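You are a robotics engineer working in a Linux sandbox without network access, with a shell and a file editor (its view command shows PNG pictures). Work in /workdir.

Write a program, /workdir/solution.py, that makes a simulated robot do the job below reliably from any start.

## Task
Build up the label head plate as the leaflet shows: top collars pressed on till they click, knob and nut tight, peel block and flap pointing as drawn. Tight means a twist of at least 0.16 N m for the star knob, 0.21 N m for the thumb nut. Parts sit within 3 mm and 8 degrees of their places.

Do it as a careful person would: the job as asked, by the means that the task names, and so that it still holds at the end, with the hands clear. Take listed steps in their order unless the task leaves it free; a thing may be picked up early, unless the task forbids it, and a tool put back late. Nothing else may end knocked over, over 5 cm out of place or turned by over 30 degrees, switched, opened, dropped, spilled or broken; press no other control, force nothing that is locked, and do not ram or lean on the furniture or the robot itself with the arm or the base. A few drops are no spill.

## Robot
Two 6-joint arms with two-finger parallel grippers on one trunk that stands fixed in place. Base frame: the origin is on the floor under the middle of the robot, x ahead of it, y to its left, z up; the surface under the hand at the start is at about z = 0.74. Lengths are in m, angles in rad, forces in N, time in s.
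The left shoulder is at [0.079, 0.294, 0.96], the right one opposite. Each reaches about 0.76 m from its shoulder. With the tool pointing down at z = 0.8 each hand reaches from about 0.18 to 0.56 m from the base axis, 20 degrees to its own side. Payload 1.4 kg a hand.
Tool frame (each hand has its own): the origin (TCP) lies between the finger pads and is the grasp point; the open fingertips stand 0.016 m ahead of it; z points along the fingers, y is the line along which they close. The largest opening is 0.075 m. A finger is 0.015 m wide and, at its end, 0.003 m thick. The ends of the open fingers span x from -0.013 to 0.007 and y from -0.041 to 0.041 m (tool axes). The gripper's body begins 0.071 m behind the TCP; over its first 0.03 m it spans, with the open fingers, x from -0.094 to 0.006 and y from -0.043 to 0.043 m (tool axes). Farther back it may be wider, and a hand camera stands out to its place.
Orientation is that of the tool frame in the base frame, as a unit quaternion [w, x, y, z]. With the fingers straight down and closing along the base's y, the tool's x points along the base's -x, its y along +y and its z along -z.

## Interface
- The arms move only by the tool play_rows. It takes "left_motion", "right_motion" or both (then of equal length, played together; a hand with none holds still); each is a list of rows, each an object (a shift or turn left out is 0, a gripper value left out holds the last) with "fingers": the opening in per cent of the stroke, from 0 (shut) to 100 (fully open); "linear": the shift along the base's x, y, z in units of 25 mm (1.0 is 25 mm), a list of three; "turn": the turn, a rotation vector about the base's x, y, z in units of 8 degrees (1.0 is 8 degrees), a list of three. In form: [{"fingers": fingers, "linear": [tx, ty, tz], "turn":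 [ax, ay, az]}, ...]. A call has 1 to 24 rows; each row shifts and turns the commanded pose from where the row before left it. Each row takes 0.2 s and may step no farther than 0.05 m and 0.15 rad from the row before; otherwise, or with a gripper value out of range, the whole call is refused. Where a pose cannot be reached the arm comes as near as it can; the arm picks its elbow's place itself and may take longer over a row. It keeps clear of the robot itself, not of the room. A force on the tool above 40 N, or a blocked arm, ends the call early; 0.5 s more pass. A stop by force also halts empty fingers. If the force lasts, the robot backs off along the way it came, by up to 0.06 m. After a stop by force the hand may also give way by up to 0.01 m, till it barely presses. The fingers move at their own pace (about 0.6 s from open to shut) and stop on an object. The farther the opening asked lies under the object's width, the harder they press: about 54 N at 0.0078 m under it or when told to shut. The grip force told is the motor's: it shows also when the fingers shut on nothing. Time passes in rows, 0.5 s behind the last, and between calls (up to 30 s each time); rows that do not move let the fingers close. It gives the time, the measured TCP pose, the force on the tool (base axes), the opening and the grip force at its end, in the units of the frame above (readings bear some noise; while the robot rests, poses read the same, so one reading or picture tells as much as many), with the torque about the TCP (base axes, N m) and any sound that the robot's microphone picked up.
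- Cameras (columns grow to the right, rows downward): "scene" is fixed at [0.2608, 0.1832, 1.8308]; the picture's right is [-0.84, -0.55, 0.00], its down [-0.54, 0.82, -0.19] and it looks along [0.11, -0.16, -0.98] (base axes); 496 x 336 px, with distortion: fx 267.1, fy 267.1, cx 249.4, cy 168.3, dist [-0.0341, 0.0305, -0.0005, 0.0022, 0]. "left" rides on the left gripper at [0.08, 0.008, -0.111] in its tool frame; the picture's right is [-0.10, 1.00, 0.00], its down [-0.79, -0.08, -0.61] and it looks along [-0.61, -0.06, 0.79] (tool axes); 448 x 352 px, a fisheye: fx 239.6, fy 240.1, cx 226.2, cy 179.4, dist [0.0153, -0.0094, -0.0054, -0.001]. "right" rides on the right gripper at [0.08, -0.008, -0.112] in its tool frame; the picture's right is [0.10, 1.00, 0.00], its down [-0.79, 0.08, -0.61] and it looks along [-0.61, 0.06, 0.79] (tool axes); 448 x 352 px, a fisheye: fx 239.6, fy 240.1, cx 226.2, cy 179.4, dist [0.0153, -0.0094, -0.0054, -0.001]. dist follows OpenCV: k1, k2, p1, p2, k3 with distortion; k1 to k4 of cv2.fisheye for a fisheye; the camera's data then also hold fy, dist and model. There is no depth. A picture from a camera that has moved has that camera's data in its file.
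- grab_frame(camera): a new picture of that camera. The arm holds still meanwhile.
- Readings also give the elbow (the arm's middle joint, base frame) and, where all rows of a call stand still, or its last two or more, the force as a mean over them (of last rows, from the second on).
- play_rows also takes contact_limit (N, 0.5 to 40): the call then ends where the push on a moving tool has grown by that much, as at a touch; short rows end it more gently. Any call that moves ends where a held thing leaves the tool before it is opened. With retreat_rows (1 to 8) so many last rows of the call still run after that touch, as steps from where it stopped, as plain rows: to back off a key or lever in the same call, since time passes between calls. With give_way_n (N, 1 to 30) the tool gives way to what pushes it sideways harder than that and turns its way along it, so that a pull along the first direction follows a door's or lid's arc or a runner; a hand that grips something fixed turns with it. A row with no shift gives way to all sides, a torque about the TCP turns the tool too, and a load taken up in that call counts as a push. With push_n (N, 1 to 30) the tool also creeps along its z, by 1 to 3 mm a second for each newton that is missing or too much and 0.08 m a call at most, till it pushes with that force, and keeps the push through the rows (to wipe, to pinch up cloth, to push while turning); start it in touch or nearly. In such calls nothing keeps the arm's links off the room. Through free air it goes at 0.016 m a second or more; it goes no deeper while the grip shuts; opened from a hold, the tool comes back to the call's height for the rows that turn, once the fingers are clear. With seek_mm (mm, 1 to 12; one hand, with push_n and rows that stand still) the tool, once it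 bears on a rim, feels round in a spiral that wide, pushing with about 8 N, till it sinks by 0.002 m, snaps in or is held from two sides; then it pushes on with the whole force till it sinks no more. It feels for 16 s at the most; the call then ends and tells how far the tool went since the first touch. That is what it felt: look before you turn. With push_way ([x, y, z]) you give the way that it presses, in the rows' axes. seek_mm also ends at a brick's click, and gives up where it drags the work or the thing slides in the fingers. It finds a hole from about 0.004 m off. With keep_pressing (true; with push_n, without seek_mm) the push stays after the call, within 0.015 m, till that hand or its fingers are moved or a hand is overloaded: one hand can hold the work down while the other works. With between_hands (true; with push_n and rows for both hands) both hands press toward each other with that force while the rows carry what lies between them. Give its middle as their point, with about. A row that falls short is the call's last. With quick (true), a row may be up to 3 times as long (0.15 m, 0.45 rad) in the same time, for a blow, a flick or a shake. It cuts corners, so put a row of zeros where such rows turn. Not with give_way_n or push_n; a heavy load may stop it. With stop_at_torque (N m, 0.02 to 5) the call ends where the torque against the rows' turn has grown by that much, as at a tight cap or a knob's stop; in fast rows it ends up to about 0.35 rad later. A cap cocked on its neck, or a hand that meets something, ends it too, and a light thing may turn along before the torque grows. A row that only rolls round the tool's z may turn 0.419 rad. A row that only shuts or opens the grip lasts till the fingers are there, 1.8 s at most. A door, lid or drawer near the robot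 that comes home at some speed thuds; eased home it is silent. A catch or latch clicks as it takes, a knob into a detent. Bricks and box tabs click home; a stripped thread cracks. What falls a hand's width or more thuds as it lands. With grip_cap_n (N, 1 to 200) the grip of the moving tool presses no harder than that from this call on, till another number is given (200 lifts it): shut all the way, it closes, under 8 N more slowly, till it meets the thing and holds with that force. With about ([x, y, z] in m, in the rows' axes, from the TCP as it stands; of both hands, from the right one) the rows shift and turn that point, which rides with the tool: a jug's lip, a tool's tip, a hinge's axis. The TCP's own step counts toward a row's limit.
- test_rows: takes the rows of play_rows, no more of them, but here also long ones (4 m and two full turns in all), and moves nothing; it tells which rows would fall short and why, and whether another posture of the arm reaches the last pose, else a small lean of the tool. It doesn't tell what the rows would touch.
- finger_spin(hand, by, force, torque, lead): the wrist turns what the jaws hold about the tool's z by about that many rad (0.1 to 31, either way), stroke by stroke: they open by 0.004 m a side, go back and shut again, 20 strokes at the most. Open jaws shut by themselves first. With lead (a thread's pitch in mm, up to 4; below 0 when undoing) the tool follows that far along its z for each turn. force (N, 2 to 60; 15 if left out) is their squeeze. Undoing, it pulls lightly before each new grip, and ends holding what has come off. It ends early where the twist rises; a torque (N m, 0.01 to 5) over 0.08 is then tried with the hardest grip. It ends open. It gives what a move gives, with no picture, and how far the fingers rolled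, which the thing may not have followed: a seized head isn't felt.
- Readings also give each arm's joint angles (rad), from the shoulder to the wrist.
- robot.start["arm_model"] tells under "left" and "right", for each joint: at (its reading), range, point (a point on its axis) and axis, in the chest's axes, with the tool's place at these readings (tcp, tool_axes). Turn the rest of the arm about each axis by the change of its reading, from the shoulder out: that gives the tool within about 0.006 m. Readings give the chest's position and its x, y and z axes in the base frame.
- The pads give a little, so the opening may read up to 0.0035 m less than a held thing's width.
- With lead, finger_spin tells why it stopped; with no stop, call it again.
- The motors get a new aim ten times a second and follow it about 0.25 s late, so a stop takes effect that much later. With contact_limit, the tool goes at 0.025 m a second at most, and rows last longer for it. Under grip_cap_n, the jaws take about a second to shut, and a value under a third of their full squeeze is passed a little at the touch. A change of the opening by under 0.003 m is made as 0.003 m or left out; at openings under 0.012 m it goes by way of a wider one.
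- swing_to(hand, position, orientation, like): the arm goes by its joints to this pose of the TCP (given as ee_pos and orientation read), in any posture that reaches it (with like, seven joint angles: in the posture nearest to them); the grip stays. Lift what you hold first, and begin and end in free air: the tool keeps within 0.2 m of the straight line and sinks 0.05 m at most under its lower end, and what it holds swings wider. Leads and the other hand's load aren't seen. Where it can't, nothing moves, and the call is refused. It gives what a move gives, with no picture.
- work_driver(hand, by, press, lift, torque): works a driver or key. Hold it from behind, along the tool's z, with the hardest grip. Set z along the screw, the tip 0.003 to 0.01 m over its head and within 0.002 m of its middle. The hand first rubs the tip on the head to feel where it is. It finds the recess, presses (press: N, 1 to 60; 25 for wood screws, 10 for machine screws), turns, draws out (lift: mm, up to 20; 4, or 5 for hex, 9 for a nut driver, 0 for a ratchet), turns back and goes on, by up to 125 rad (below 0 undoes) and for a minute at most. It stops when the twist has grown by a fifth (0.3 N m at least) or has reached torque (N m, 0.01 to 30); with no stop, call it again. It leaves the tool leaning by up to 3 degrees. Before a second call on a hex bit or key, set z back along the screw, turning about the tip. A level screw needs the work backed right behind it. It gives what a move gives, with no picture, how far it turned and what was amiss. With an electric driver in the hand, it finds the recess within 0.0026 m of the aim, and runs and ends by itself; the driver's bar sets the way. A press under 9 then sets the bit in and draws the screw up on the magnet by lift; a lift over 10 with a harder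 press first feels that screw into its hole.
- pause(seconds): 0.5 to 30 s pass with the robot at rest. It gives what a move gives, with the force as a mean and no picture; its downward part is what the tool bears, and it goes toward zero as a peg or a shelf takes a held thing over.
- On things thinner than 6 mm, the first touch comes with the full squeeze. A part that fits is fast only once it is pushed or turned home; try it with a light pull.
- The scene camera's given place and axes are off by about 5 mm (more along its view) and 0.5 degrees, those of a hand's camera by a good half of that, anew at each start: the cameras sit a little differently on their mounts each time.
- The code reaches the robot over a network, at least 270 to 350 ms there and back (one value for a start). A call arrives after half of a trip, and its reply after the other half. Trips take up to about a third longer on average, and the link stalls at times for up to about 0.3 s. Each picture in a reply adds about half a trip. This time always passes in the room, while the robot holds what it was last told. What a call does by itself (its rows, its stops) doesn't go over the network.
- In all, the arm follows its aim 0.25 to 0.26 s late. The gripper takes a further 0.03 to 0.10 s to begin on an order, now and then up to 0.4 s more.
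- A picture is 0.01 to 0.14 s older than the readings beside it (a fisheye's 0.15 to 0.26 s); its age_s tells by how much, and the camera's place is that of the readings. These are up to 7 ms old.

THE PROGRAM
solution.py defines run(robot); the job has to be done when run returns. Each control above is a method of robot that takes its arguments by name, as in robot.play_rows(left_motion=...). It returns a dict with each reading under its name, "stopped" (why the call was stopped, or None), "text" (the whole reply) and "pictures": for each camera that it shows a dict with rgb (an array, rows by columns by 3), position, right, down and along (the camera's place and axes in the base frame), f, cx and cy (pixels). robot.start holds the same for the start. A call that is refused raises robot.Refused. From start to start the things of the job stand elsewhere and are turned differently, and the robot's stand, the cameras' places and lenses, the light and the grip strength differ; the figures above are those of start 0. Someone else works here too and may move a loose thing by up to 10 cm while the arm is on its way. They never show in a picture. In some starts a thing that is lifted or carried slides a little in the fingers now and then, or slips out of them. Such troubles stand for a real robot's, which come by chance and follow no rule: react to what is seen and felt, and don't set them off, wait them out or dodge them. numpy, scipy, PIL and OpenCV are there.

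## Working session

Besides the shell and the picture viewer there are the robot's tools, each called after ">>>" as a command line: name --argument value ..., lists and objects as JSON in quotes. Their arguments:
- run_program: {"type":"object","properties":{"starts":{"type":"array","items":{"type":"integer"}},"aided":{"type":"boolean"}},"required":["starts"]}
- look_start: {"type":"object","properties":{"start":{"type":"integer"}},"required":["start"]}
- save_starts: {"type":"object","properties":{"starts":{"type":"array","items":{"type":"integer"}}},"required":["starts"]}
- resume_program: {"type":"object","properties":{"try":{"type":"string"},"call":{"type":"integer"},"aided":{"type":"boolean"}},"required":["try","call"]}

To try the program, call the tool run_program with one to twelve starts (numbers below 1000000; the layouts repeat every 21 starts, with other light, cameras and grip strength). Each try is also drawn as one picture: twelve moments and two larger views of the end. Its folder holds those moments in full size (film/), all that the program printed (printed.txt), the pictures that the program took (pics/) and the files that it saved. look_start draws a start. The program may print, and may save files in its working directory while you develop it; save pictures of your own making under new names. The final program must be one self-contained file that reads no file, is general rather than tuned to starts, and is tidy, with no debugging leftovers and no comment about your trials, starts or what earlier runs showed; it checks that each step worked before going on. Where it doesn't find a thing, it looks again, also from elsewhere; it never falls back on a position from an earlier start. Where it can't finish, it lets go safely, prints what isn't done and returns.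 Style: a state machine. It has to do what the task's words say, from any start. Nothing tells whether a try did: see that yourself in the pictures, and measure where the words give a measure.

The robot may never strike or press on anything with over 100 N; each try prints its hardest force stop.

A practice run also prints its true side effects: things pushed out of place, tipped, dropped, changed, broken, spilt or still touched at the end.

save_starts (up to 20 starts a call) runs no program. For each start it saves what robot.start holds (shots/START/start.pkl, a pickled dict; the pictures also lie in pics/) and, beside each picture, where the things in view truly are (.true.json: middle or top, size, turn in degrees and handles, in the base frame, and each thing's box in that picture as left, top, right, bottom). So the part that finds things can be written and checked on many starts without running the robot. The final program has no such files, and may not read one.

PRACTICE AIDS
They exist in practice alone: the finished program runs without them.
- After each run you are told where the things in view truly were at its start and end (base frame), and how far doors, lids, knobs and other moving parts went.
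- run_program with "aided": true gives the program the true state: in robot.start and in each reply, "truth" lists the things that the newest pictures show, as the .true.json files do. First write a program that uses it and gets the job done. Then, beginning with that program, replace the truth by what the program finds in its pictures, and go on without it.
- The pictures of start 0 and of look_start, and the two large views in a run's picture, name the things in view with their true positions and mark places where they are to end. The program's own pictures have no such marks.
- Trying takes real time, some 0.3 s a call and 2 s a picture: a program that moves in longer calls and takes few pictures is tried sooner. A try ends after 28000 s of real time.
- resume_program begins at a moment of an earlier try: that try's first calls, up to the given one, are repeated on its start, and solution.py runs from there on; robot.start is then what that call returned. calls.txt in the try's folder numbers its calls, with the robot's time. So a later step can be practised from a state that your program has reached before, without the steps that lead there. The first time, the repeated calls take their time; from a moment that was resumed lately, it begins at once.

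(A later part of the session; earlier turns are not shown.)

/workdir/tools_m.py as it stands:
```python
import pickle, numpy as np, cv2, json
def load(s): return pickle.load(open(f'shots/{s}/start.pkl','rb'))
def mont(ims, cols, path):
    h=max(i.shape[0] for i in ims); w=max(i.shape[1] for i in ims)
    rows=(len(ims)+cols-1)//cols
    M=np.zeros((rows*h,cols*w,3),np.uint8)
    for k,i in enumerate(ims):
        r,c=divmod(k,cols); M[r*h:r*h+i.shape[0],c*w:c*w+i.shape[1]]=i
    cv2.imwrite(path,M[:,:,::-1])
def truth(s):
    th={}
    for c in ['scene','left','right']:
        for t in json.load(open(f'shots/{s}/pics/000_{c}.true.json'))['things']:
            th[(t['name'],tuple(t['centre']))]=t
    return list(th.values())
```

View /workdir/tmp/h1.png

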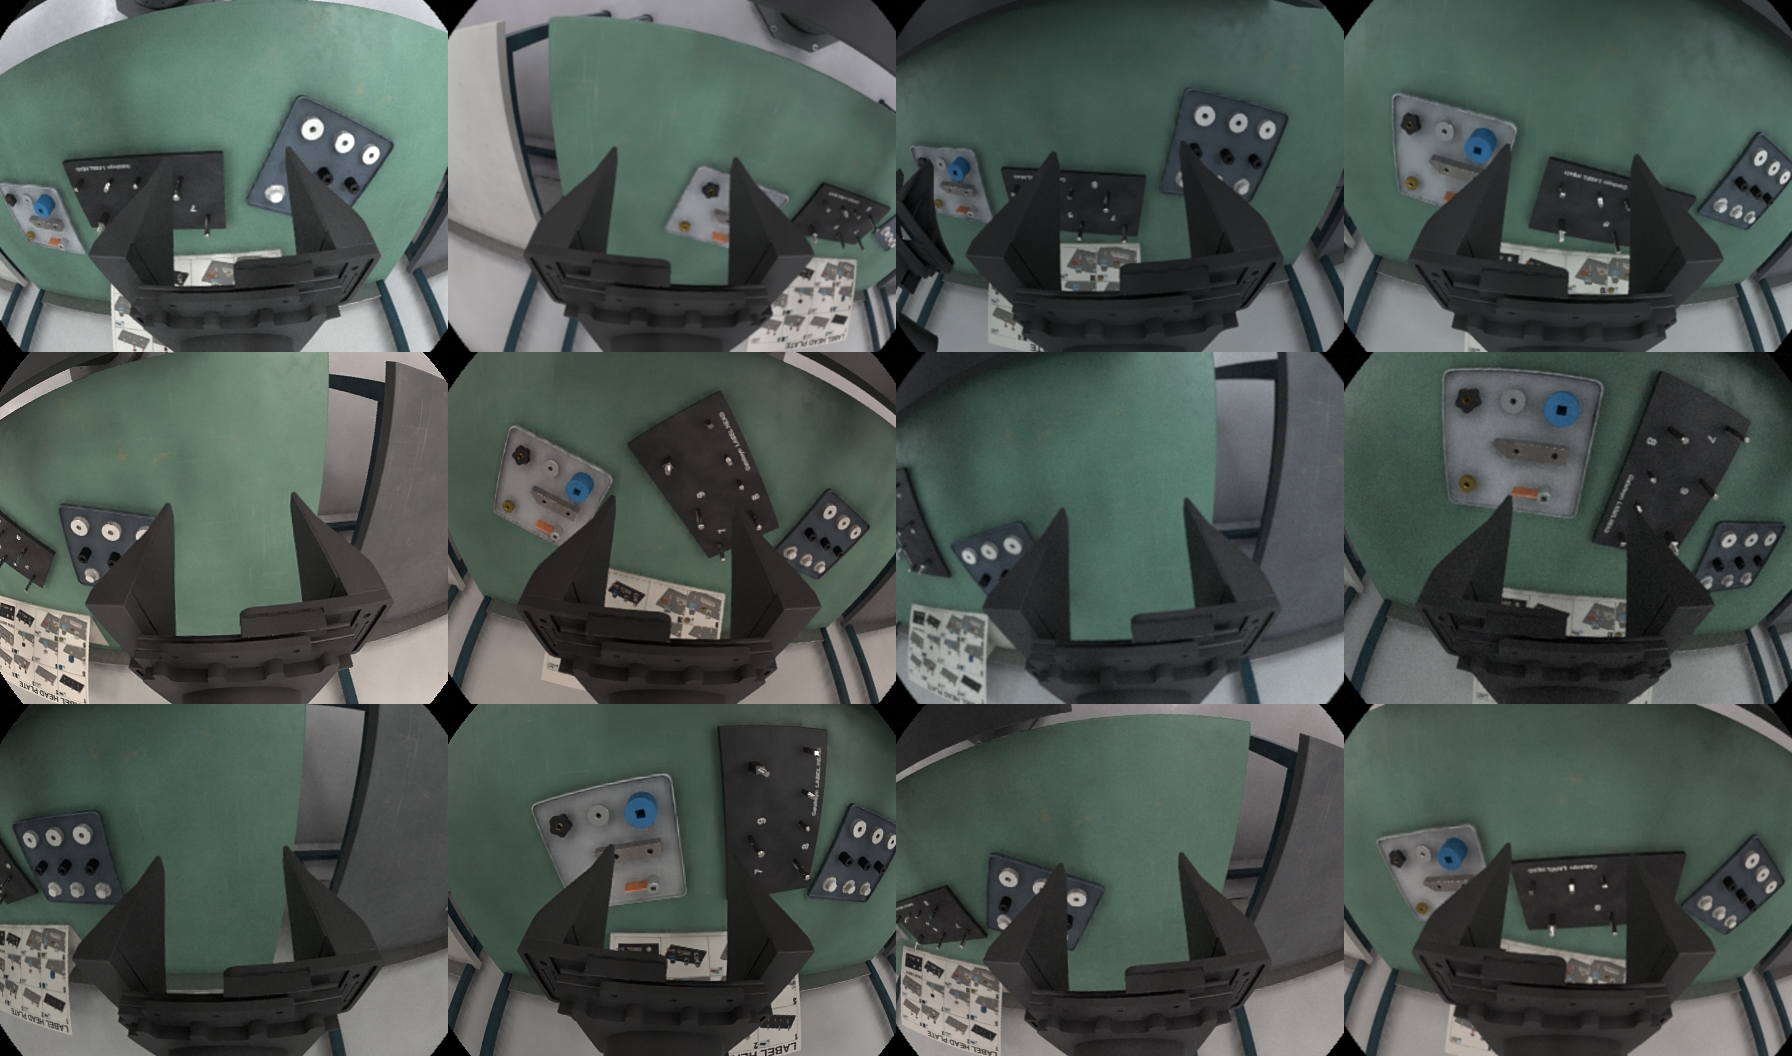

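```bash
cd /workdir; cat >> tools_m.py <<'E'
def ray(p,uv):
    uv=np.array(uv,float).reshape(-1,1,2)
    K=np.array([[p['f'],0,p['cx']],[0,p.get('fy',p['f']),p['cy']],[0,0,1]])
    if p.get('model')=='fisheye': n=cv2.fisheye.undistortPoints(uv,K,np.array(p['dist'],float)).reshape(-1,2)
    else: n=cv2.undistortPoints(uv,K,np.array(p.get('dist',np.zeros(5)),float)).reshape(-1,2)
    return n[:,:1]*np.array(p['right'])+n[:,1:]*np.array(p['down'])+np.array(p['along'])
def onz(p,uv,z):
    d=ray(p,uv); o=np.array(p['position']); return o+d*((z-o[2])/d[:,2:3])
E
python3 -c "
from tools_m import *
p=load(0)['pictures']['scene']
print(onz(p,[(201,105),(143,181)],0.74))
for z in (0.85,0.9,0.95): print(onz(p,[(154,51),(76,146)],z))
p=load(3)['pictures']['scene']
print(onz(p,[(1722-1488,126),(1855-1488,97)],0.74))
for z in (0.85,0.9,0.95): print(onz(p,[(1700-1488,22),(1857-1488,-2)],z))
"
```

```text
[[ 0.71157024 -0.11754148  0.74      ]
 [ 0.71940077  0.28990273  0.74      ]]
[[ 0.96922815 -0.1763429   0.85      ]
 [ 0.97468299  0.31427364  0.85      ]]
[[ 0.93311334 -0.15801384  0.9       ]
 [ 0.93829009  0.30759167  0.9       ]]
[[ 0.89699853 -0.13968477  0.95      ]
 [ 0.9018972   0.30090969  0.95      ]]
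[[ 0.68753933 -0.04606969  0.74      ]
 [ 0.67921117 -0.4558601   0.74      ]]
[[ 0.98220773 -0.0578267   0.85      ]
 [ 0.94894056 -0.53834163  0.85      ]]
[[ 0.93661354 -0.05148351  0.9       ]
 [ 0.90509139 -0.50679307  0.9       ]]
[[ 0.89101934 -0.04514031  0.95      ]
 [ 0.86124222 -0.47524452  0.95      ]]
```

```bash
cd /workdir; cat > solution.py <<'E'
import numpy as np, pickle
from scipy.spatial.transform import Rotation as Rot
DOWN=np.array([[-1,0,0],[0,1,0],[0,0,-1.]])
def quat(R):
    x,y,z,w=Rot.from_matrix(R).as_quat(); return [w,x,y,z]
def ori(yaw=0,pitch=0):
    return Rot.from_euler('z',yaw,degrees=True).as_matrix()@Rot.from_euler('y',-pitch,degrees=True).as_matrix()@DOWN
def run(robot):
    log=[]
    print(robot.start.get('truth'))
    def shot(p,R,hand='right'):
        try:
            r=robot.swing_to(hand=hand,position=list(map(float,p)),orientation=quat(R))
        except robot.Refused as e:
            print('refused',p,e); return
        r=robot.pause(seconds=0.5)
        g=robot.grab_frame(camera=hand)
        print(p,g['text'])
        log.append(g)
    for s in (0.07,0.15,0.23):
        for y in (-0.39,-0.30,-0.21,-0.12):
            c=np.array([0.683+0.5*s,y,0.74+0.866*s]); n=np.array([-0.866,0,0.5])
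            cam=c+0.19*n
            R=ori(0,40)
            shot(cam-R@np.array([0.08,-0.008,-0.112]),R)
    shot([0.45,-0.2,0.95],ori())
    for p in ([0.34,-0.16,0.87],[0.42,-0.16,0.87],[0.5,-0.16,0.87],[0.58,-0.16,0.87],[0.40,-0.4,0.84],[0.46,-0.4,0.82],[0.52,-0.4,0.82]):
        shot(p,ori())
    pickle.dump(log,open('log.pkl','wb'))
E
```

```text
(no output)
```

>>> run_program --starts '[3]' --aided true

```text
start 3: the program ran to its end; ended at 33 s after 40 calls; force stops 0; side effects: none; picture: runs/003_start3/film.png
truly, at the start (base frame, m): label head plate middle [0.388, -0.161, 0.774], turned -6.0 degrees; flat collar middle [0.457, 0.153, 0.75], turned -80.0 degrees; guide roller middle [0.524, 0.165, 0.757], turned -80.0 degrees; flat collar middle [0.468, 0.088, 0.75], turned -80.0 degrees; guide roller middle [0.535, 0.1, 0.757], turned -80.0 degrees; flat collar middle [0.479, 0.023, 0.75], turned -80.0 degrees; guide roller middle [0.546, 0.035, 0.757], turned -80.0 degrees; drive roller middle [0.309, -0.345, 0.761], turned -90.0 degrees; clamp disc middle [0.308, -0.411, 0.748], turned -90.0 degrees; peel block middle [0.377, -0.381, 0.753], turned -90.0 degrees; wipe-down flap middle [0.443, -0.373, 0.757], turned -90.0 degrees; clip-on collar middle [0.591, 0.176, 0.753], turned 10.0 degrees; clip-on collar middle [0.602, 0.111, 0.753], turned 10.0 degrees; clip-on collar middle [0.613, 0.046, 0.753], turned 10.0 degrees; star knob middle [0.308, -0.473, 0.753], turned 0.0 degrees; thumb nut middle [0.44, -0.478, 0.752], turned 0.0 degrees
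truly, at the end (base frame, m): label head plate middle [0.388, -0.161, 0.774], turned -6.0 degrees; flat collar middle [0.457, 0.153, 0.75], turned -80.0 degrees; guide roller middle [0.524, 0.165, 0.757], turned -80.0 degrees; flat collar middle [0.468, 0.088, 0.75], turned -80.0 degrees; guide roller middle [0.535, 0.1, 0.757], turned -80.0 degrees; flat collar middle [0.479, 0.023, 0.75], turned -80.0 degrees; guide roller middle [0.546, 0.035, 0.757], turned -80.0 degrees; drive roller middle [0.309, -0.345, 0.761], turned -90.0 degrees; clamp disc middle [0.308, -0.411, 0.748], turned -90.0 degrees; peel block middle [0.377, -0.381, 0.753], turned -90.0 degrees; wipe-down flap middle [0.443, -0.373, 0.757], turned -90.0 degrees; clip-on collar middle [0.591, 0.176, 0.753], turned 10.0 degrees; clip-on collar middle [0.602, 0.111, 0.753], turned 10.0 degrees; clip-on collar middle [0.613, 0.046, 0.753], turned 10.0 degrees; star knob middle [0.308, -0.473, 0.753], turned 0.0 degrees; thumb nut middle [0.44, -0.478, 0.752], turned 0.0 degrees
': [0.023, 0.023, 0.026], 'yaw': -80.0, 'tilt': 0, 'foot_top_z': [0.744, 0.77]}, {'name': 'drive roller', 'centre': [0.309, -0.345, 0.761], 'size': [0.044, 0.044, 0.034], 'yaw': -90.0, 'tilt': 0, 'foot_top_z': [0.744, 0.778]}, {'name': 'clamp disc', 'centre': [0.308, -0.411, 0.748], 'size': [0.034, 0.034, 0.009], 'yaw': -90.0, 'tilt': 0, 'foot_top_z': [0.744, 0.753]}, {'name': 'peel block', 'centre': [0.377, -0.381, 0.753], 'size': [0.107, 0.024, 0.018], 'yaw': -90.0, 'tilt': 0, 'foot_top_z': [0.744, 0.762]}, {'name': 'wipe-down flap', 'centre': [0.443, -0.373, 0.757], 'size': [0.061, 0.022, 0.026], 'yaw': -90.0, 'tilt': 0, 'foot_top_z': [0.744, 0.77]}, {'name': 'clip-on collar', 'centre': [0.591, 0.176, 0.753], 'size': [0.036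, 0.036, 0.019], 'yaw': 10.0, 'tilt': 0, 'foot_top_z': [0.744, 0.763]}, {'name': 'clip-on collar', 'centre': [0.602, 0.111, 0.753], 'size': [0.036, 0.036, 0.019], 'yaw': 10.0, 'tilt': 0, 'foot_top_z': [0.744, 0.763]}, {'name': 'clip-on collar', 'centre': [0.613, 0.046, 0.753], 'size': [0.036, 0.036, 0.019], 'yaw': 10.0, 'tilt': 0, 'foot_top_z': [0.744, 0.763]}, {'name': 'star knob', 'centre': [0.308, -0.473, 0.753], 'size': [0.037, 0.035, 0.019], 'yaw': 0.0, 'tilt': 0, 'foot_top_z': [0.744, 0.763]}, {'name': 'thumb nut', 'centre': [0.44, -0.478, 0.752], 'size': [0.028, 0.028, 0.016], 'yaw': 0.0, 'tilt': 0, 'foot_top_z': [0.744, 0.76]}]
[ 0.68673577 -0.382       0.86124603] taken
[ 0.68673577 -0.292       0.86124603] taken
[ 0.68673577 -0.202       0.86124603] taken
refused [ 0.68673577 -0.112       0.86124603] it found no way there; nothing moved
refused [ 0.72673577 -0.382       0.93052603] it found no way there; nothing moved
refused [ 0.72673577 -0.292       0.93052603] it found no way there; nothing moved
refused [ 0.72673577 -0.202       0.93052603] it found no way there; nothing moved
refused [ 0.72673577 -0.112       0.93052603] it found no way there; nothing moved
refused [ 0.76673577 -0.382       0.99980603] it found no way there; nothing moved
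refused [ 0.76673577 -0.292       0.99980603] it found no way there; nothing moved
refused [ 0.76673577 -0.202       0.99980603] it found no way there; nothing moved
refused [ 0.76673577 -0.112       0.99980603] it found no way there; nothing moved
[0.45, -0.2, 0.95] taken
[0.34, -0.16, 0.87] taken
[0.42, -0.16, 0.87] taken
[0.5, -0.16, 0.87] taken
refused [0.58, -0.16, 0.87] it found no way there; nothing moved
[0.4, -0.4, 0.84] taken
[0.46, -0.4, 0.82] taken
[0.52, -0.4, 0.82] taken
```

```bash
cd /workdir; ls -R runs/003_start3 | head -80; cat runs/003_start3/calls.txt | head -20; python3 -c "
from tools_m import *
L=pickle.load(open('runs/003_start3/log.pkl','rb'))
print(L[0].keys())
print({k:v for k,v in L[0].items() if k not in('pictures','truth')})
mont([cv2.resize(l['pictures']['right']['rgb'],None,fx=1.4,fy=1.4,interpolation=cv2.INTER_CUBIC) for l in L],3,'tmp/a.png')
"
```

```text
runs/003_start3:
calls.txt
film
film.png
log.pkl
pics
printed.txt
solution.py

runs/003_start3/film:
00_0s.png
01_6s.png
02_6s.png
03_11s.png
04_16s.png
05_16s.png
06_22s.png
07_22s.png
08_27s.png
09_33s.png
10_33s.png
11_33s.png

runs/003_start3/pics:
000_left.json
000_left.png
000_right.json
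000_right.png
000_scene.json
000_scene.png
003_right.json
003_right.png
007_right.json
007_right.png
010_right.json
010_right.png
023_right.json
023_right.png
027_right.json
027_right.png
030_right.json
030_right.png
034_right.json
034_right.png
038_right.json
038_right.png
042_right.json
042_right.png
046_right.json
046_right.png
1 1.5 s swing_to
2 2.8 s pause
3 3.1 s grab_frame
4 4.3 s swing_to
5 5.6 s pause
6 5.9 s grab_frame
7 7.1 s swing_to
8 8.4 s pause
9 8.6 s grab_frame
10 12.6 s swing_to
11 13.9 s pause
12 14.2 s grab_frame
13 15.9 s swing_to
14 17.1 s pause
15 17.4 s grab_frame
16 18.8 s swing_to
17 20.1 s pause
18 20.4 s grab_frame
19 22.0 s swing_to
20 23.3 s pause
dict_keys(['stopped', 'text', 'taken', 'truth', 'pictures'])
{'stopped': None, 'text': 'taken', 'taken': ''}
```

View /workdir/tmp/a.png

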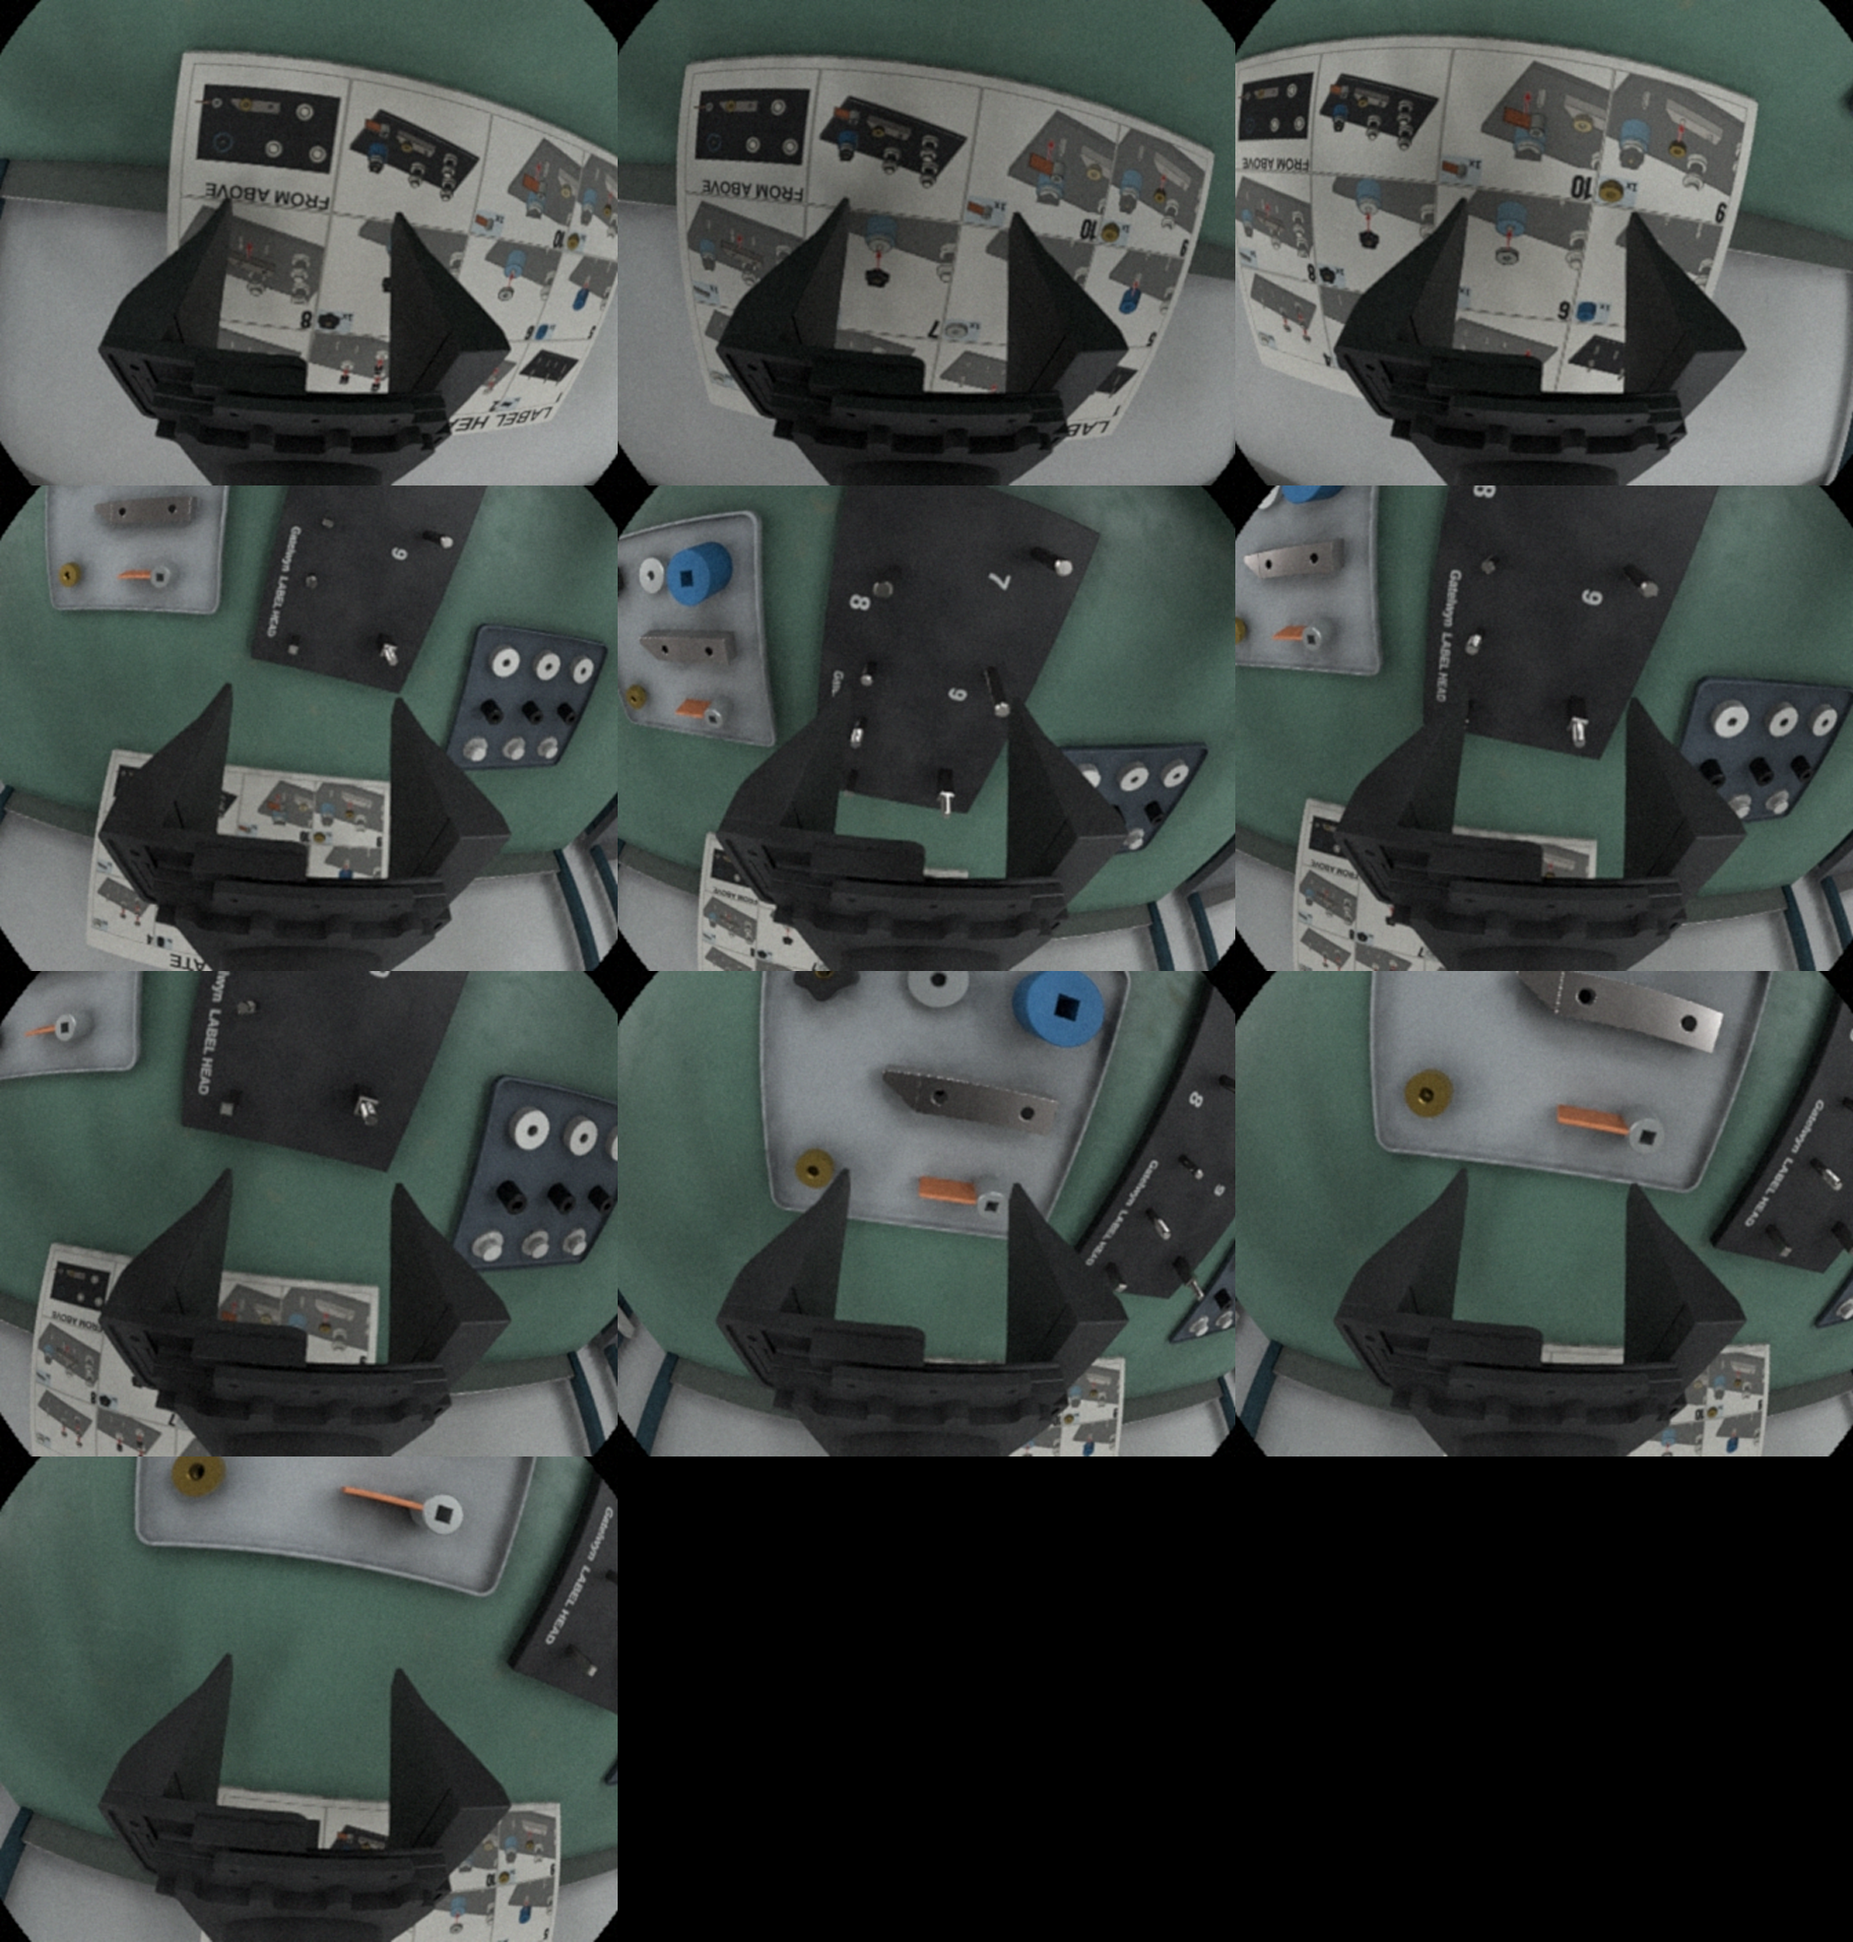

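View /workdir/runs/003_start3/film.png

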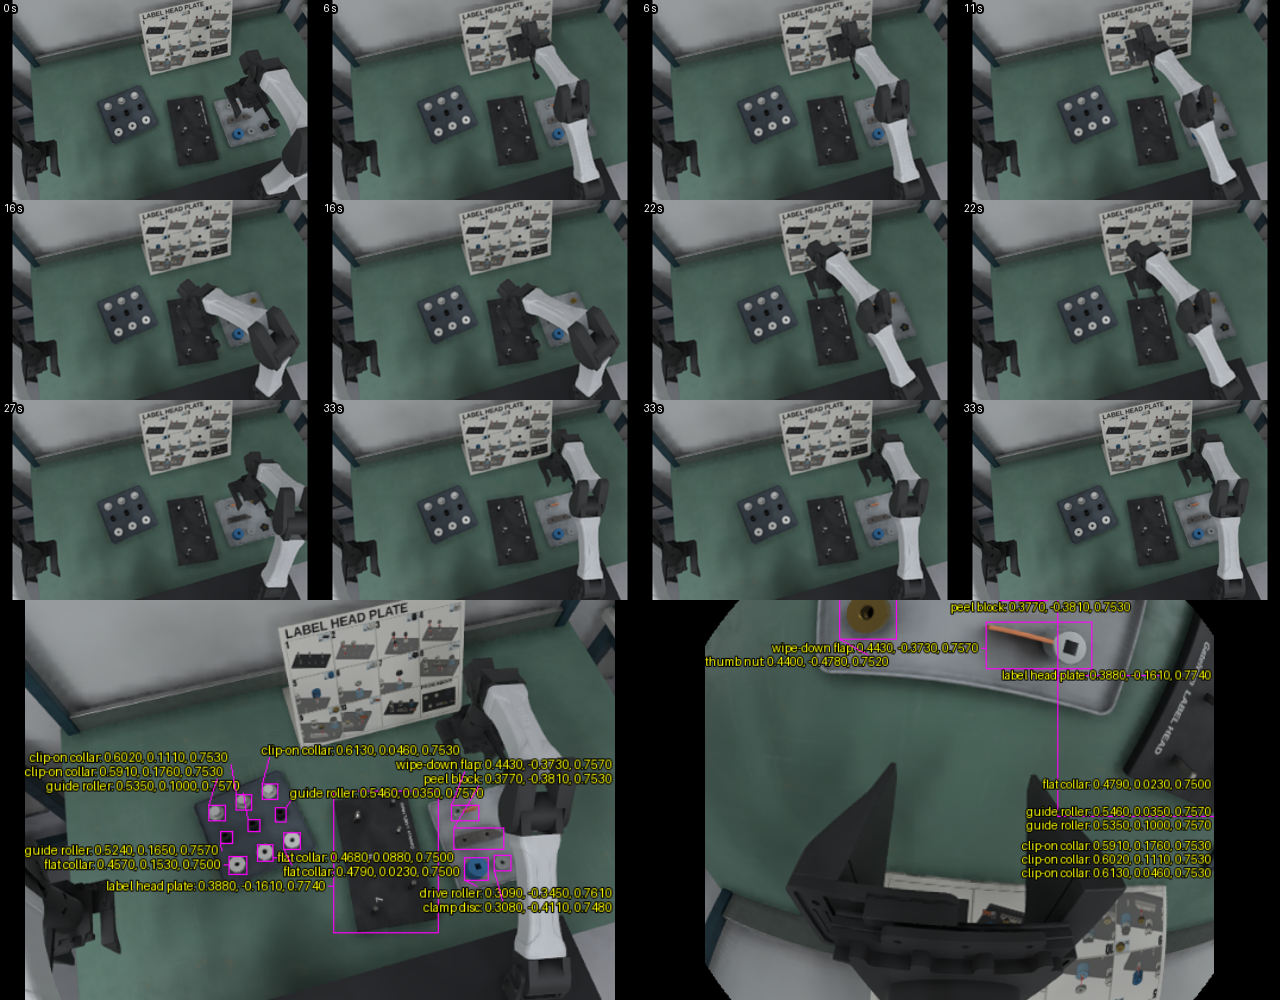

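```bash
cd /workdir; cat >> tools_m.py <<'E'
def proj(p,P):
    P=np.asarray(P,float); sh=P.shape[:-1]
    d=P.reshape(-1,3)-np.array(p['position'])
    x,y,z=d@np.array(p['right']),d@np.array(p['down']),d@np.array(p['along'])
    k=p['dist']
    if p['model']=='fisheye':
        r=np.hypot(x,y)+1e-12; t=np.arctan2(r,z); t2=t*t
        s=t*(1+t2*(k[0]+t2*(k[1]+t2*(k[2]+t2*k[3]))))/r
        u,v=x*s,y*s
    else:
        a,b=x/z,y/z; r2=a*a+b*b; s=1+r2*(k[0]+r2*(k[1]+r2*k[4]))
        u=a*s+2*k[2]*a*b+k[3]*(r2+2*a*a); v=b*s+k[2]*(r2+2*b*b)+2*k[3]*a*b
    return np.stack([u*p['f']+p['cx'],v*p['fy']+p['cy']],-1).reshape(sh+(2,))
def rect(p,o,ex,ey,w,h,res):
    X,Y=np.meshgrid((np.arange(int(w/res))+.5)*res-w/2,(np.arange(int(h/res))+.5)*res-h/2)
    uv=proj(p,np.array(o)+X[...,None]*np.array(ex)+Y[...,None]*np.array(ey)).astype(np.float32)
    return cv2.remap(p['rgb'],uv[...,0],uv[...,1],cv2.INTER_CUBIC)
def gain(im,q=99):
    return np.clip(im*(245/np.percentile(im,q)),0,255).astype(np.uint8)
E
python3 -c "
from tools_m import *
ims=[]
for s in range(20):
    d=load(s); t=[t for t in truth(s) if 'plate' in t['name']][0]
    a=np.radians(t['yaw']); ex=[np.cos(a),np.sin(a),0]; ey=[np.sin(a),-np.cos(a),0]
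    for c in ('scene','right'):
        im=rect(d['pictures'][c],t['centre'][:2]+[0.752],ex,ey,0.33,0.2,0.001)
        im=(255*(im/255.)**0.6).astype(np.uint8)
        cv2.putText(im,str(s),(3,15),0,0.5,(255,255,0)); ims.append(im)
mont(ims,6,'tmp/a.png')
"
```

```text
(no output)
```

View /workdir/tmp/a.png

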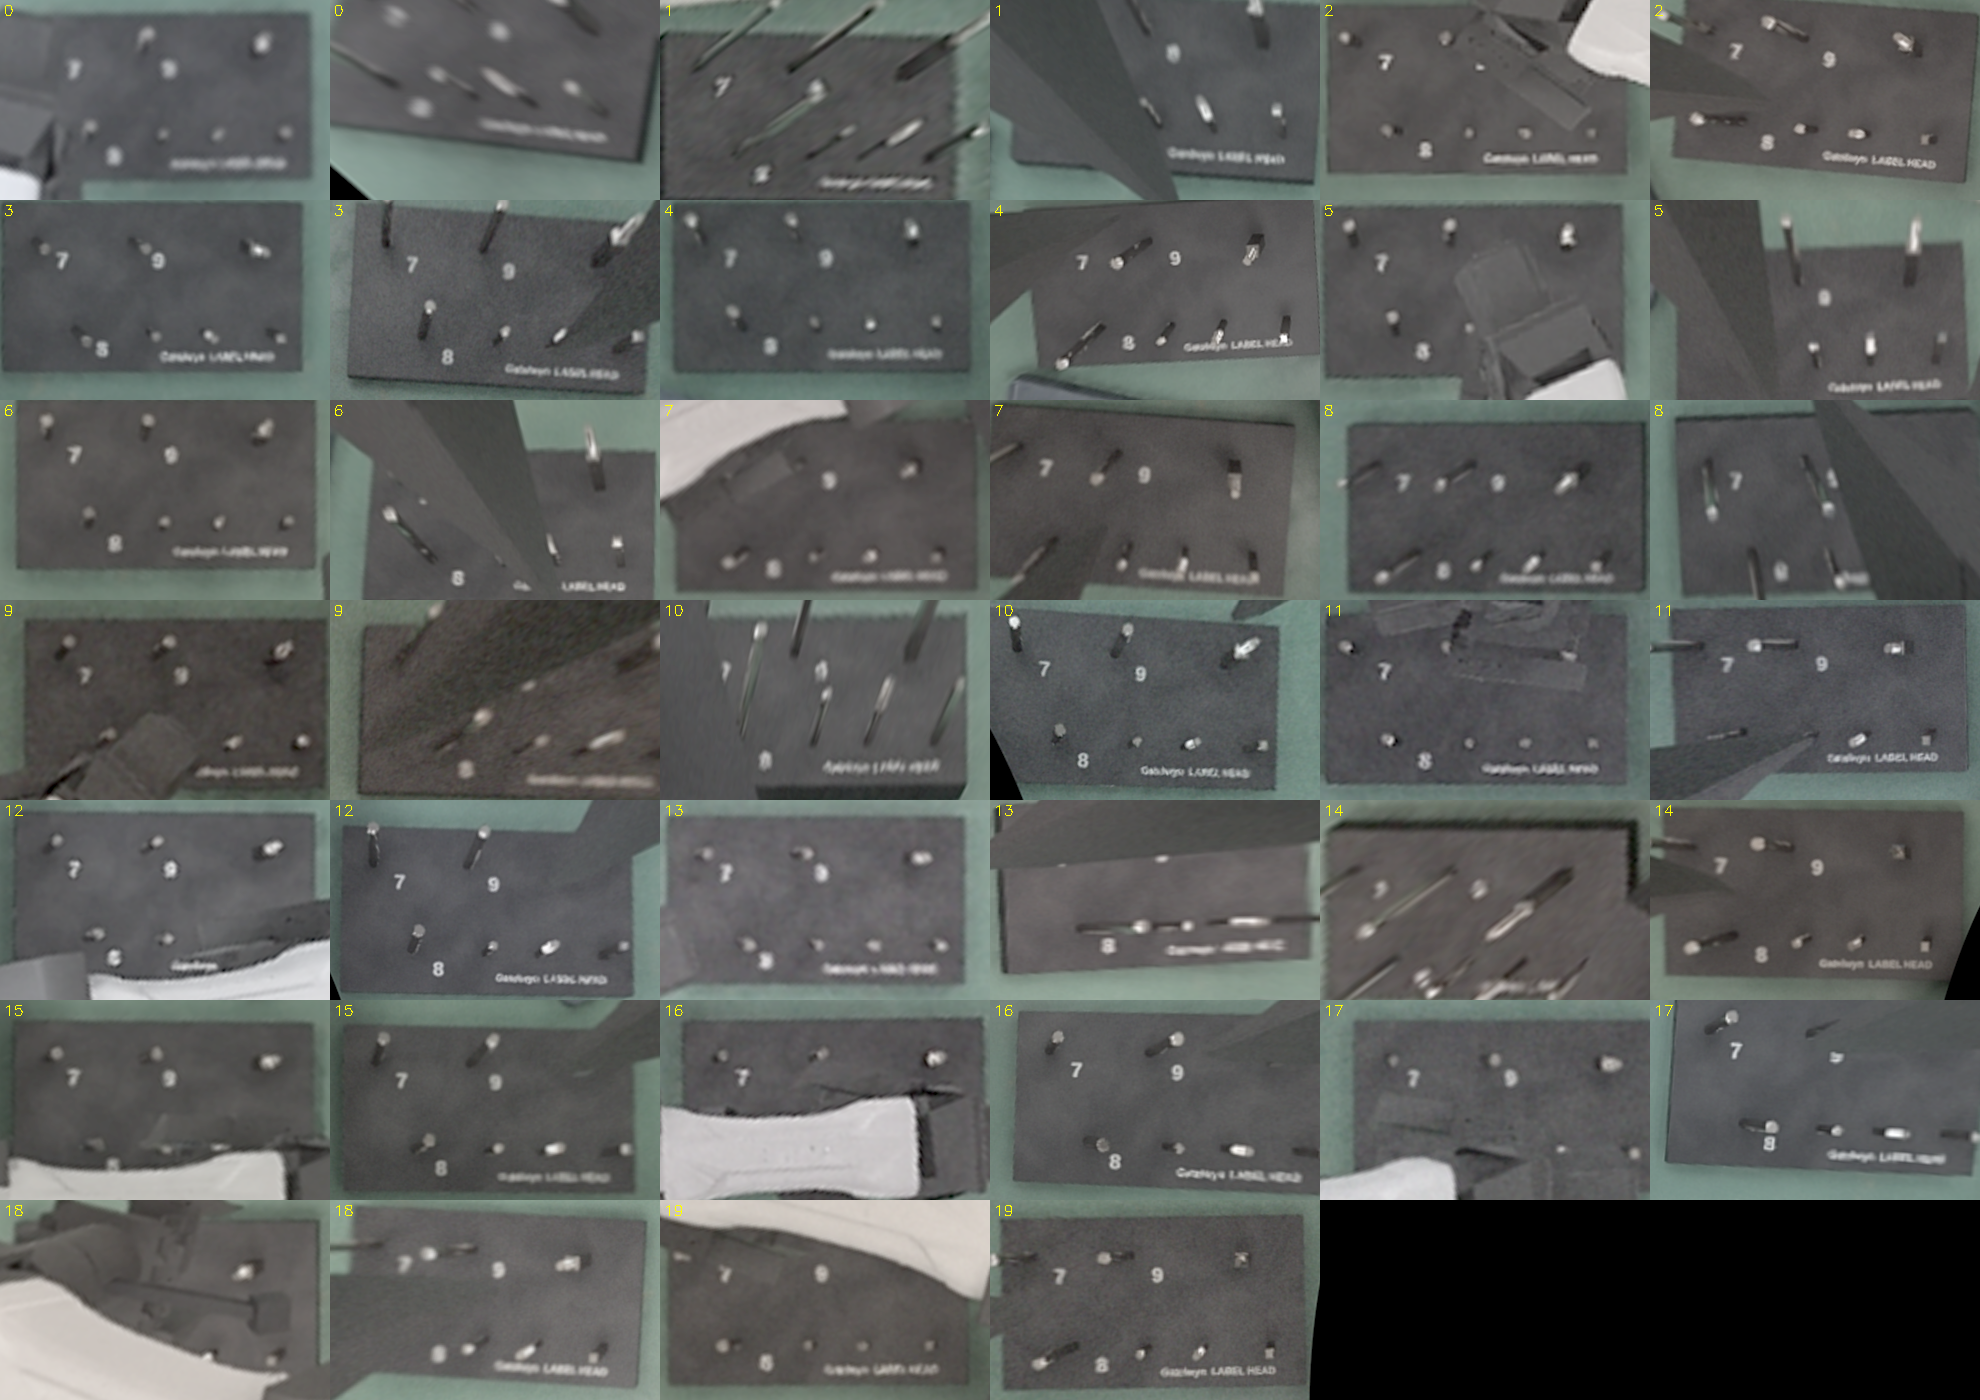

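```bash
cd /workdir; cat > solution.py <<'E'
import numpy as np, pickle
from scipy.spatial.transform import Rotation as Rot
DOWN=np.array([[-1,0,0],[0,1,0],[0,0,-1.]])
def quat(R):
    x,y,z,w=Rot.from_matrix(R).as_quat(); return [w,x,y,z]
def ori(yaw=0,pitch=0):
    return Rot.from_euler('z',yaw,degrees=True).as_matrix()@Rot.from_euler('y',-pitch,degrees=True).as_matrix()@DOWN
def run(robot):
    log=[]
    def shot(p,R,hand='right'):
        try:
            r=robot.swing_to(hand=hand,position=list(map(float,p)),orientation=quat(R))
        except robot.Refused as e:
            print('refused',p,e); return
        r=robot.pause(seconds=0.5)
        g=robot.grab_frame(camera=hand)
        print(p,r['text'])
        log.append(g)
    shot([0.5,-0.3,1.05],ori(0,50))
    for s in (0.05,0.14,0.23):
        for y in (-0.40,-0.30,-0.21,-0.12):
            c=np.array([0.683+0.5*s,y,0.74+0.866*s]); n=np.array([-0.866,0,0.5])
            cam=c+0.16*n
            R=ori(0,55 if s>0.06 else 50)
            shot(cam-R@np.array([0.08,-0.008,-0.112]),R)
    pickle.dump(log,open('log.pkl','wb'))
E
```

```text
(no output)
```

>>> run_program --starts '[3]'

```text
start 3: the program ran to its end; ended at 17 s after 23 calls; force stops 0; side effects: none; picture: runs/004_start3/film.png
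truly, at the start (base frame, m): label head plate middle [0.388, -0.161, 0.774], turned -6.0 degrees; flat collar middle [0.457, 0.153, 0.75], turned -80.0 degrees; guide roller middle [0.524, 0.165, 0.757], turned -80.0 degrees; flat collar middle [0.468, 0.088, 0.75], turned -80.0 degrees; guide roller middle [0.535, 0.1, 0.757], turned -80.0 degrees; flat collar middle [0.479, 0.023, 0.75], turned -80.0 degrees; guide roller middle [0.546, 0.035, 0.757], turned -80.0 degrees; drive roller middle [0.309, -0.345, 0.761], turned -90.0 degrees; clamp disc middle [0.308, -0.411, 0.748], turned -90.0 degrees; peel block middle [0.377, -0.381, 0.753], turned -90.0 degrees; wipe-down flap middle [0.443, -0.373, 0.757], turned -90.0 degrees; clip-on collar middle [0.591, 0.176, 0.753], turned 10.0 degrees; clip-on collar middle [0.602, 0.111, 0.753], turned 10.0 degrees; clip-on collar middle [0.613, 0.046, 0.753], turned 10.0 degrees; star knob middle [0.308, -0.473, 0.753], turned 0.0 degrees; thumb nut middle [0.44, -0.478, 0.752], turned 0.0 degrees
truly, at the end (base frame, m): label head plate middle [0.388, -0.161, 0.774], turned -6.0 degrees; flat collar middle [0.457, 0.153, 0.75], turned -80.0 degrees; guide roller middle [0.524, 0.165, 0.757], turned -80.0 degrees; flat collar middle [0.468, 0.088, 0.75], turned -80.0 degrees; guide roller middle [0.535, 0.1, 0.757], turned -80.0 degrees; flat collar middle [0.479, 0.023, 0.75], turned -80.0 degrees; guide roller middle [0.546, 0.035, 0.757], turned -80.0 degrees; drive roller middle [0.309, -0.345, 0.761], turned -90.0 degrees; clamp disc middle [0.308, -0.411, 0.748], turned -90.0 degrees; peel block middle [0.377, -0.381, 0.753], turned -90.0 degrees; wipe-down flap middle [0.443, -0.373, 0.757], turned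 -90.0 degrees; clip-on collar middle [0.591, 0.176, 0.753], turned 10.0 degrees; clip-on collar middle [0.602, 0.111, 0.753], turned 10.0 degrees; clip-on collar middle [0.613, 0.046, 0.753], turned 10.0 degrees; star knob middle [0.308, -0.473, 0.753], turned 0.0 degrees; thumb nut middle [0.44, -0.478, 0.752], turned 0.0 degrees
1.011, 0.236, 1.578, 0.007]
right_elbow: [0.3069, -0.294, 1.095]
chest position: [-0.0, 0.0001, 0.9599]
chest axes: [[1.0, 0.0, 0.0], [0.0, 1.0, 0.0], [0.0, 0.0, 1.0]]
[ 0.70665999 -0.202       0.85259134] t: 11.3
left_ee_pos: [0.2972, 0.3998, 0.9642]
left_orientation: [-0.005, 0.001, 1.0, 0.008]
left_ft_force: [0.4, 0.0, 0.6]
left_mean force: [-0.18, -0.14, 0.12]
left_moment: [-0.02, -0.01, -0.01]
left_finger_gap: 0.075
left_grasp_force: 0.1
left_joint angles: [-0.33, 0.106, 0.0, 1.778, 1.26, 1.588, -0.333]
left_elbow: [0.1049, 0.3161, 1.2231]
right_ee_pos: [0.7076, -0.1971, 0.8571]
right_orientation: [0.427, -0.004, 0.904, 0.004]
right_ft_force: [-4.1, -1.6, 0.7]
right_mean force: [-6.31, -0.5, 0.03]
right_moment: [-0.02, -0.04, 0.02]
right_finger_gap: 0.075
right_grasp_force: 0.1
right_joint angles: [0.183, 1.066, 0.0, 0.918, 0.281, 1.702, 0.112]
right_elbow: [0.307, -0.254, 1.0881]
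chest position: [-0.0, 0.0001, 0.9599]
chest axes: [[1.0, 0.0, 0.0], [0.0, 1.0, 0.0], [0.0, 0.0, 1.0]]
[ 0.70665999 -0.112       0.85259134] t: 14.3
left_ee_pos: [0.2972, 0.3999, 0.9642]
left_orientation: [-0.005, 0.001, 1.0, 0.008]
left_ft_force: [0.4, -0.3, 0.3]
left_mean force: [-0.01, -0.13, 0.27]
left_moment: [-0.02, -0.02, 0.03]
left_finger_gap: 0.075
left_grasp_force: 0.1
left_joint angles: [-0.332, 0.106, 0.0, 1.778, 1.26, 1.588, -0.333]
left_elbow: [0.1049, 0.3161, 1.2231]
right_ee_pos: [0.7067, -0.1089, 0.8573]
right_orientation: [0.426, -0.002, 0.905, 0.003]
right_ft_force: [-4.7, -1.1, 0.4]
right_mean force: [-4.53, -1.42, 0.03]
right_moment: [-0.02, 0.0, 0.06]
right_finger_gap: 0.075
right_grasp_force: 0.1
right_joint angles: [0.333, 1.25, 0.0, 0.553, 0.485, 1.817, 0.215]
right_elbow: [0.3159, -0.2111, 1.043]
chest position: [-0.0, 0.0001, 0.9599]
chest axes: [[1.0, 0.0, 0.0], [0.0, 1.0, 0.0], [0.0, 0.0, 1.0]]
refused [ 0.75207114 -0.392       0.9425316 ] it found no way there; nothing moved
refused [ 0.75207114 -0.292       0.9425316 ] it found no way there; nothing moved
refused [ 0.75207114 -0.202       0.9425316 ] it found no way there; nothing moved
refused [ 0.75207114 -0.112       0.9425316 ] it found no way there; nothing moved
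refused [ 0.79707114 -0.392       1.0204716 ] it found no way there; nothing moved
refused [ 0.79707114 -0.292       1.0204716 ] it found no way there; nothing moved
refused [ 0.79707114 -0.202       1.0204716 ] it found no way there; nothing moved
refused [ 0.79707114 -0.112       1.0204716 ] it found no way there; nothing moved
```

```bash
cd /workdir; mkdir -p dev; cat > dev/base.py <<'E'
import numpy as np, pickle
from scipy.spatial.transform import Rotation as Rot
np.set_printoptions(precision=4,suppress=True,linewidth=160)
DOWN=np.array([[-1,0,0],[0,1,0],[0,0,-1.]])
def quat(R):
    x,y,z,w=Rot.from_matrix(R).as_quat(); return [w,x,y,z]
def mat(q): return Rot.from_quat([q[1],q[2],q[3],q[0]]).as_matrix()
def ori(yaw=0,pitch=0):
    return Rot.from_euler('z',yaw,degrees=True).as_matrix()@Rot.from_euler('y',-pitch,degrees=True).as_matrix()@DOWN
class Rec:
    def __init__(s,robot): s.r=robot; s.log=[('start',{},robot.start)]; s.start=robot.start; s.Refused=robot.Refused
    def __getattr__(s,n):
        f=getattr(s.r,n)
        def g(**k):
            r=f(**k); s.log.append((n,k,r)); return r
        return g
    def save(s): pickle.dump(s.log,open('log.pkl','wb'))
def run(robot):
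    r=Rec(robot)
    try: main(r)
    finally: r.save()
def swing(r,hand,p,R):
    try: return r.swing_to(hand=hand,position=list(map(float,p)),orientation=quat(R))
    except r.Refused as e: print('refused',p,e)
def rows(d,n,turn=(0,0,0),fingers=None):
    row={'linear':[float(v)/0.025/n for v in d],'turn':[float(v)/np.radians(8)/n for v in turn]}
    if fingers is not None: row['fingers']=fingers
    return [dict(row) for _ in range(n)]
E
cat dev/base.py - > solution.py <<'E'
def main(r):
    swing(r,'right',[0.5,-0.3,1.05],ori(0,50))
    for x,z,t in ((0.70,0.93,62),(0.72,1.02,72)):
        for y in (-0.40,-0.30,-0.21,-0.12):
            if swing(r,'right',[x,y,z],ori(0,t)):
                r.pause(seconds=0.5); r.grab_frame(camera='right')
E
```

```text
(no output)
```

>>> run_program --starts '[3]'

```text
start 3: the program ran to its end; ended at 24 s after 25 calls; force stops 0; side effects: none; picture: runs/005_start3/film.png
truly, at the start (base frame, m): label head plate middle [0.388, -0.161, 0.774], turned -6.0 degrees; flat collar middle [0.457, 0.153, 0.75], turned -80.0 degrees; guide roller middle [0.524, 0.165, 0.757], turned -80.0 degrees; flat collar middle [0.468, 0.088, 0.75], turned -80.0 degrees; guide roller middle [0.535, 0.1, 0.757], turned -80.0 degrees; flat collar middle [0.479, 0.023, 0.75], turned -80.0 degrees; guide roller middle [0.546, 0.035, 0.757], turned -80.0 degrees; drive roller middle [0.309, -0.345, 0.761], turned -90.0 degrees; clamp disc middle [0.308, -0.411, 0.748], turned -90.0 degrees; peel block middle [0.377, -0.381, 0.753], turned -90.0 degrees; wipe-down flap middle [0.443, -0.373, 0.757], turned -90.0 degrees; clip-on collar middle [0.591, 0.176, 0.753], turned 10.0 degrees; clip-on collar middle [0.602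, 0.111, 0.753], turned 10.0 degrees; clip-on collar middle [0.613, 0.046, 0.753], turned 10.0 degrees; star knob middle [0.308, -0.473, 0.753], turned 0.0 degrees; thumb nut middle [0.44, -0.478, 0.752], turned 0.0 degrees
truly, at the end (base frame, m): label head plate middle [0.388, -0.161, 0.774], turned -6.0 degrees; flat collar middle [0.457, 0.153, 0.75], turned -80.0 degrees; guide roller middle [0.524, 0.165, 0.757], turned -80.0 degrees; flat collar middle [0.468, 0.088, 0.75], turned -80.0 degrees; guide roller middle [0.535, 0.1, 0.757], turned -80.0 degrees; flat collar middle [0.479, 0.023, 0.75], turned -80.0 degrees; guide roller middle [0.546, 0.035, 0.757], turned -80.0 degrees; drive roller middle [0.309, -0.345, 0.761], turned -90.0 degrees; peel block middle [0.377, -0.381, 0.753], turned -90.0 degrees; wipe-down flap middle [0.443, -0.373, 0.757], turned -90.0 degrees; clip-on collar middle [0.591, 0.176, 0.753], turned 10.0 degrees; clip-on collar middle [0.602, 0.111, 0.753], turned 10.0 degrees; clip-on collar middle [0.613, 0.046, 0.753], turned 10.0 degrees; star knob middle [0.308, -0.473, 0.753], turned 0.0 degrees; thumb nut middle [0.44, -0.478, 0.752], turned 0.0 degrees; leaflet middle [0.799, -0.262, 0.873], turned -89.0 degrees
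```

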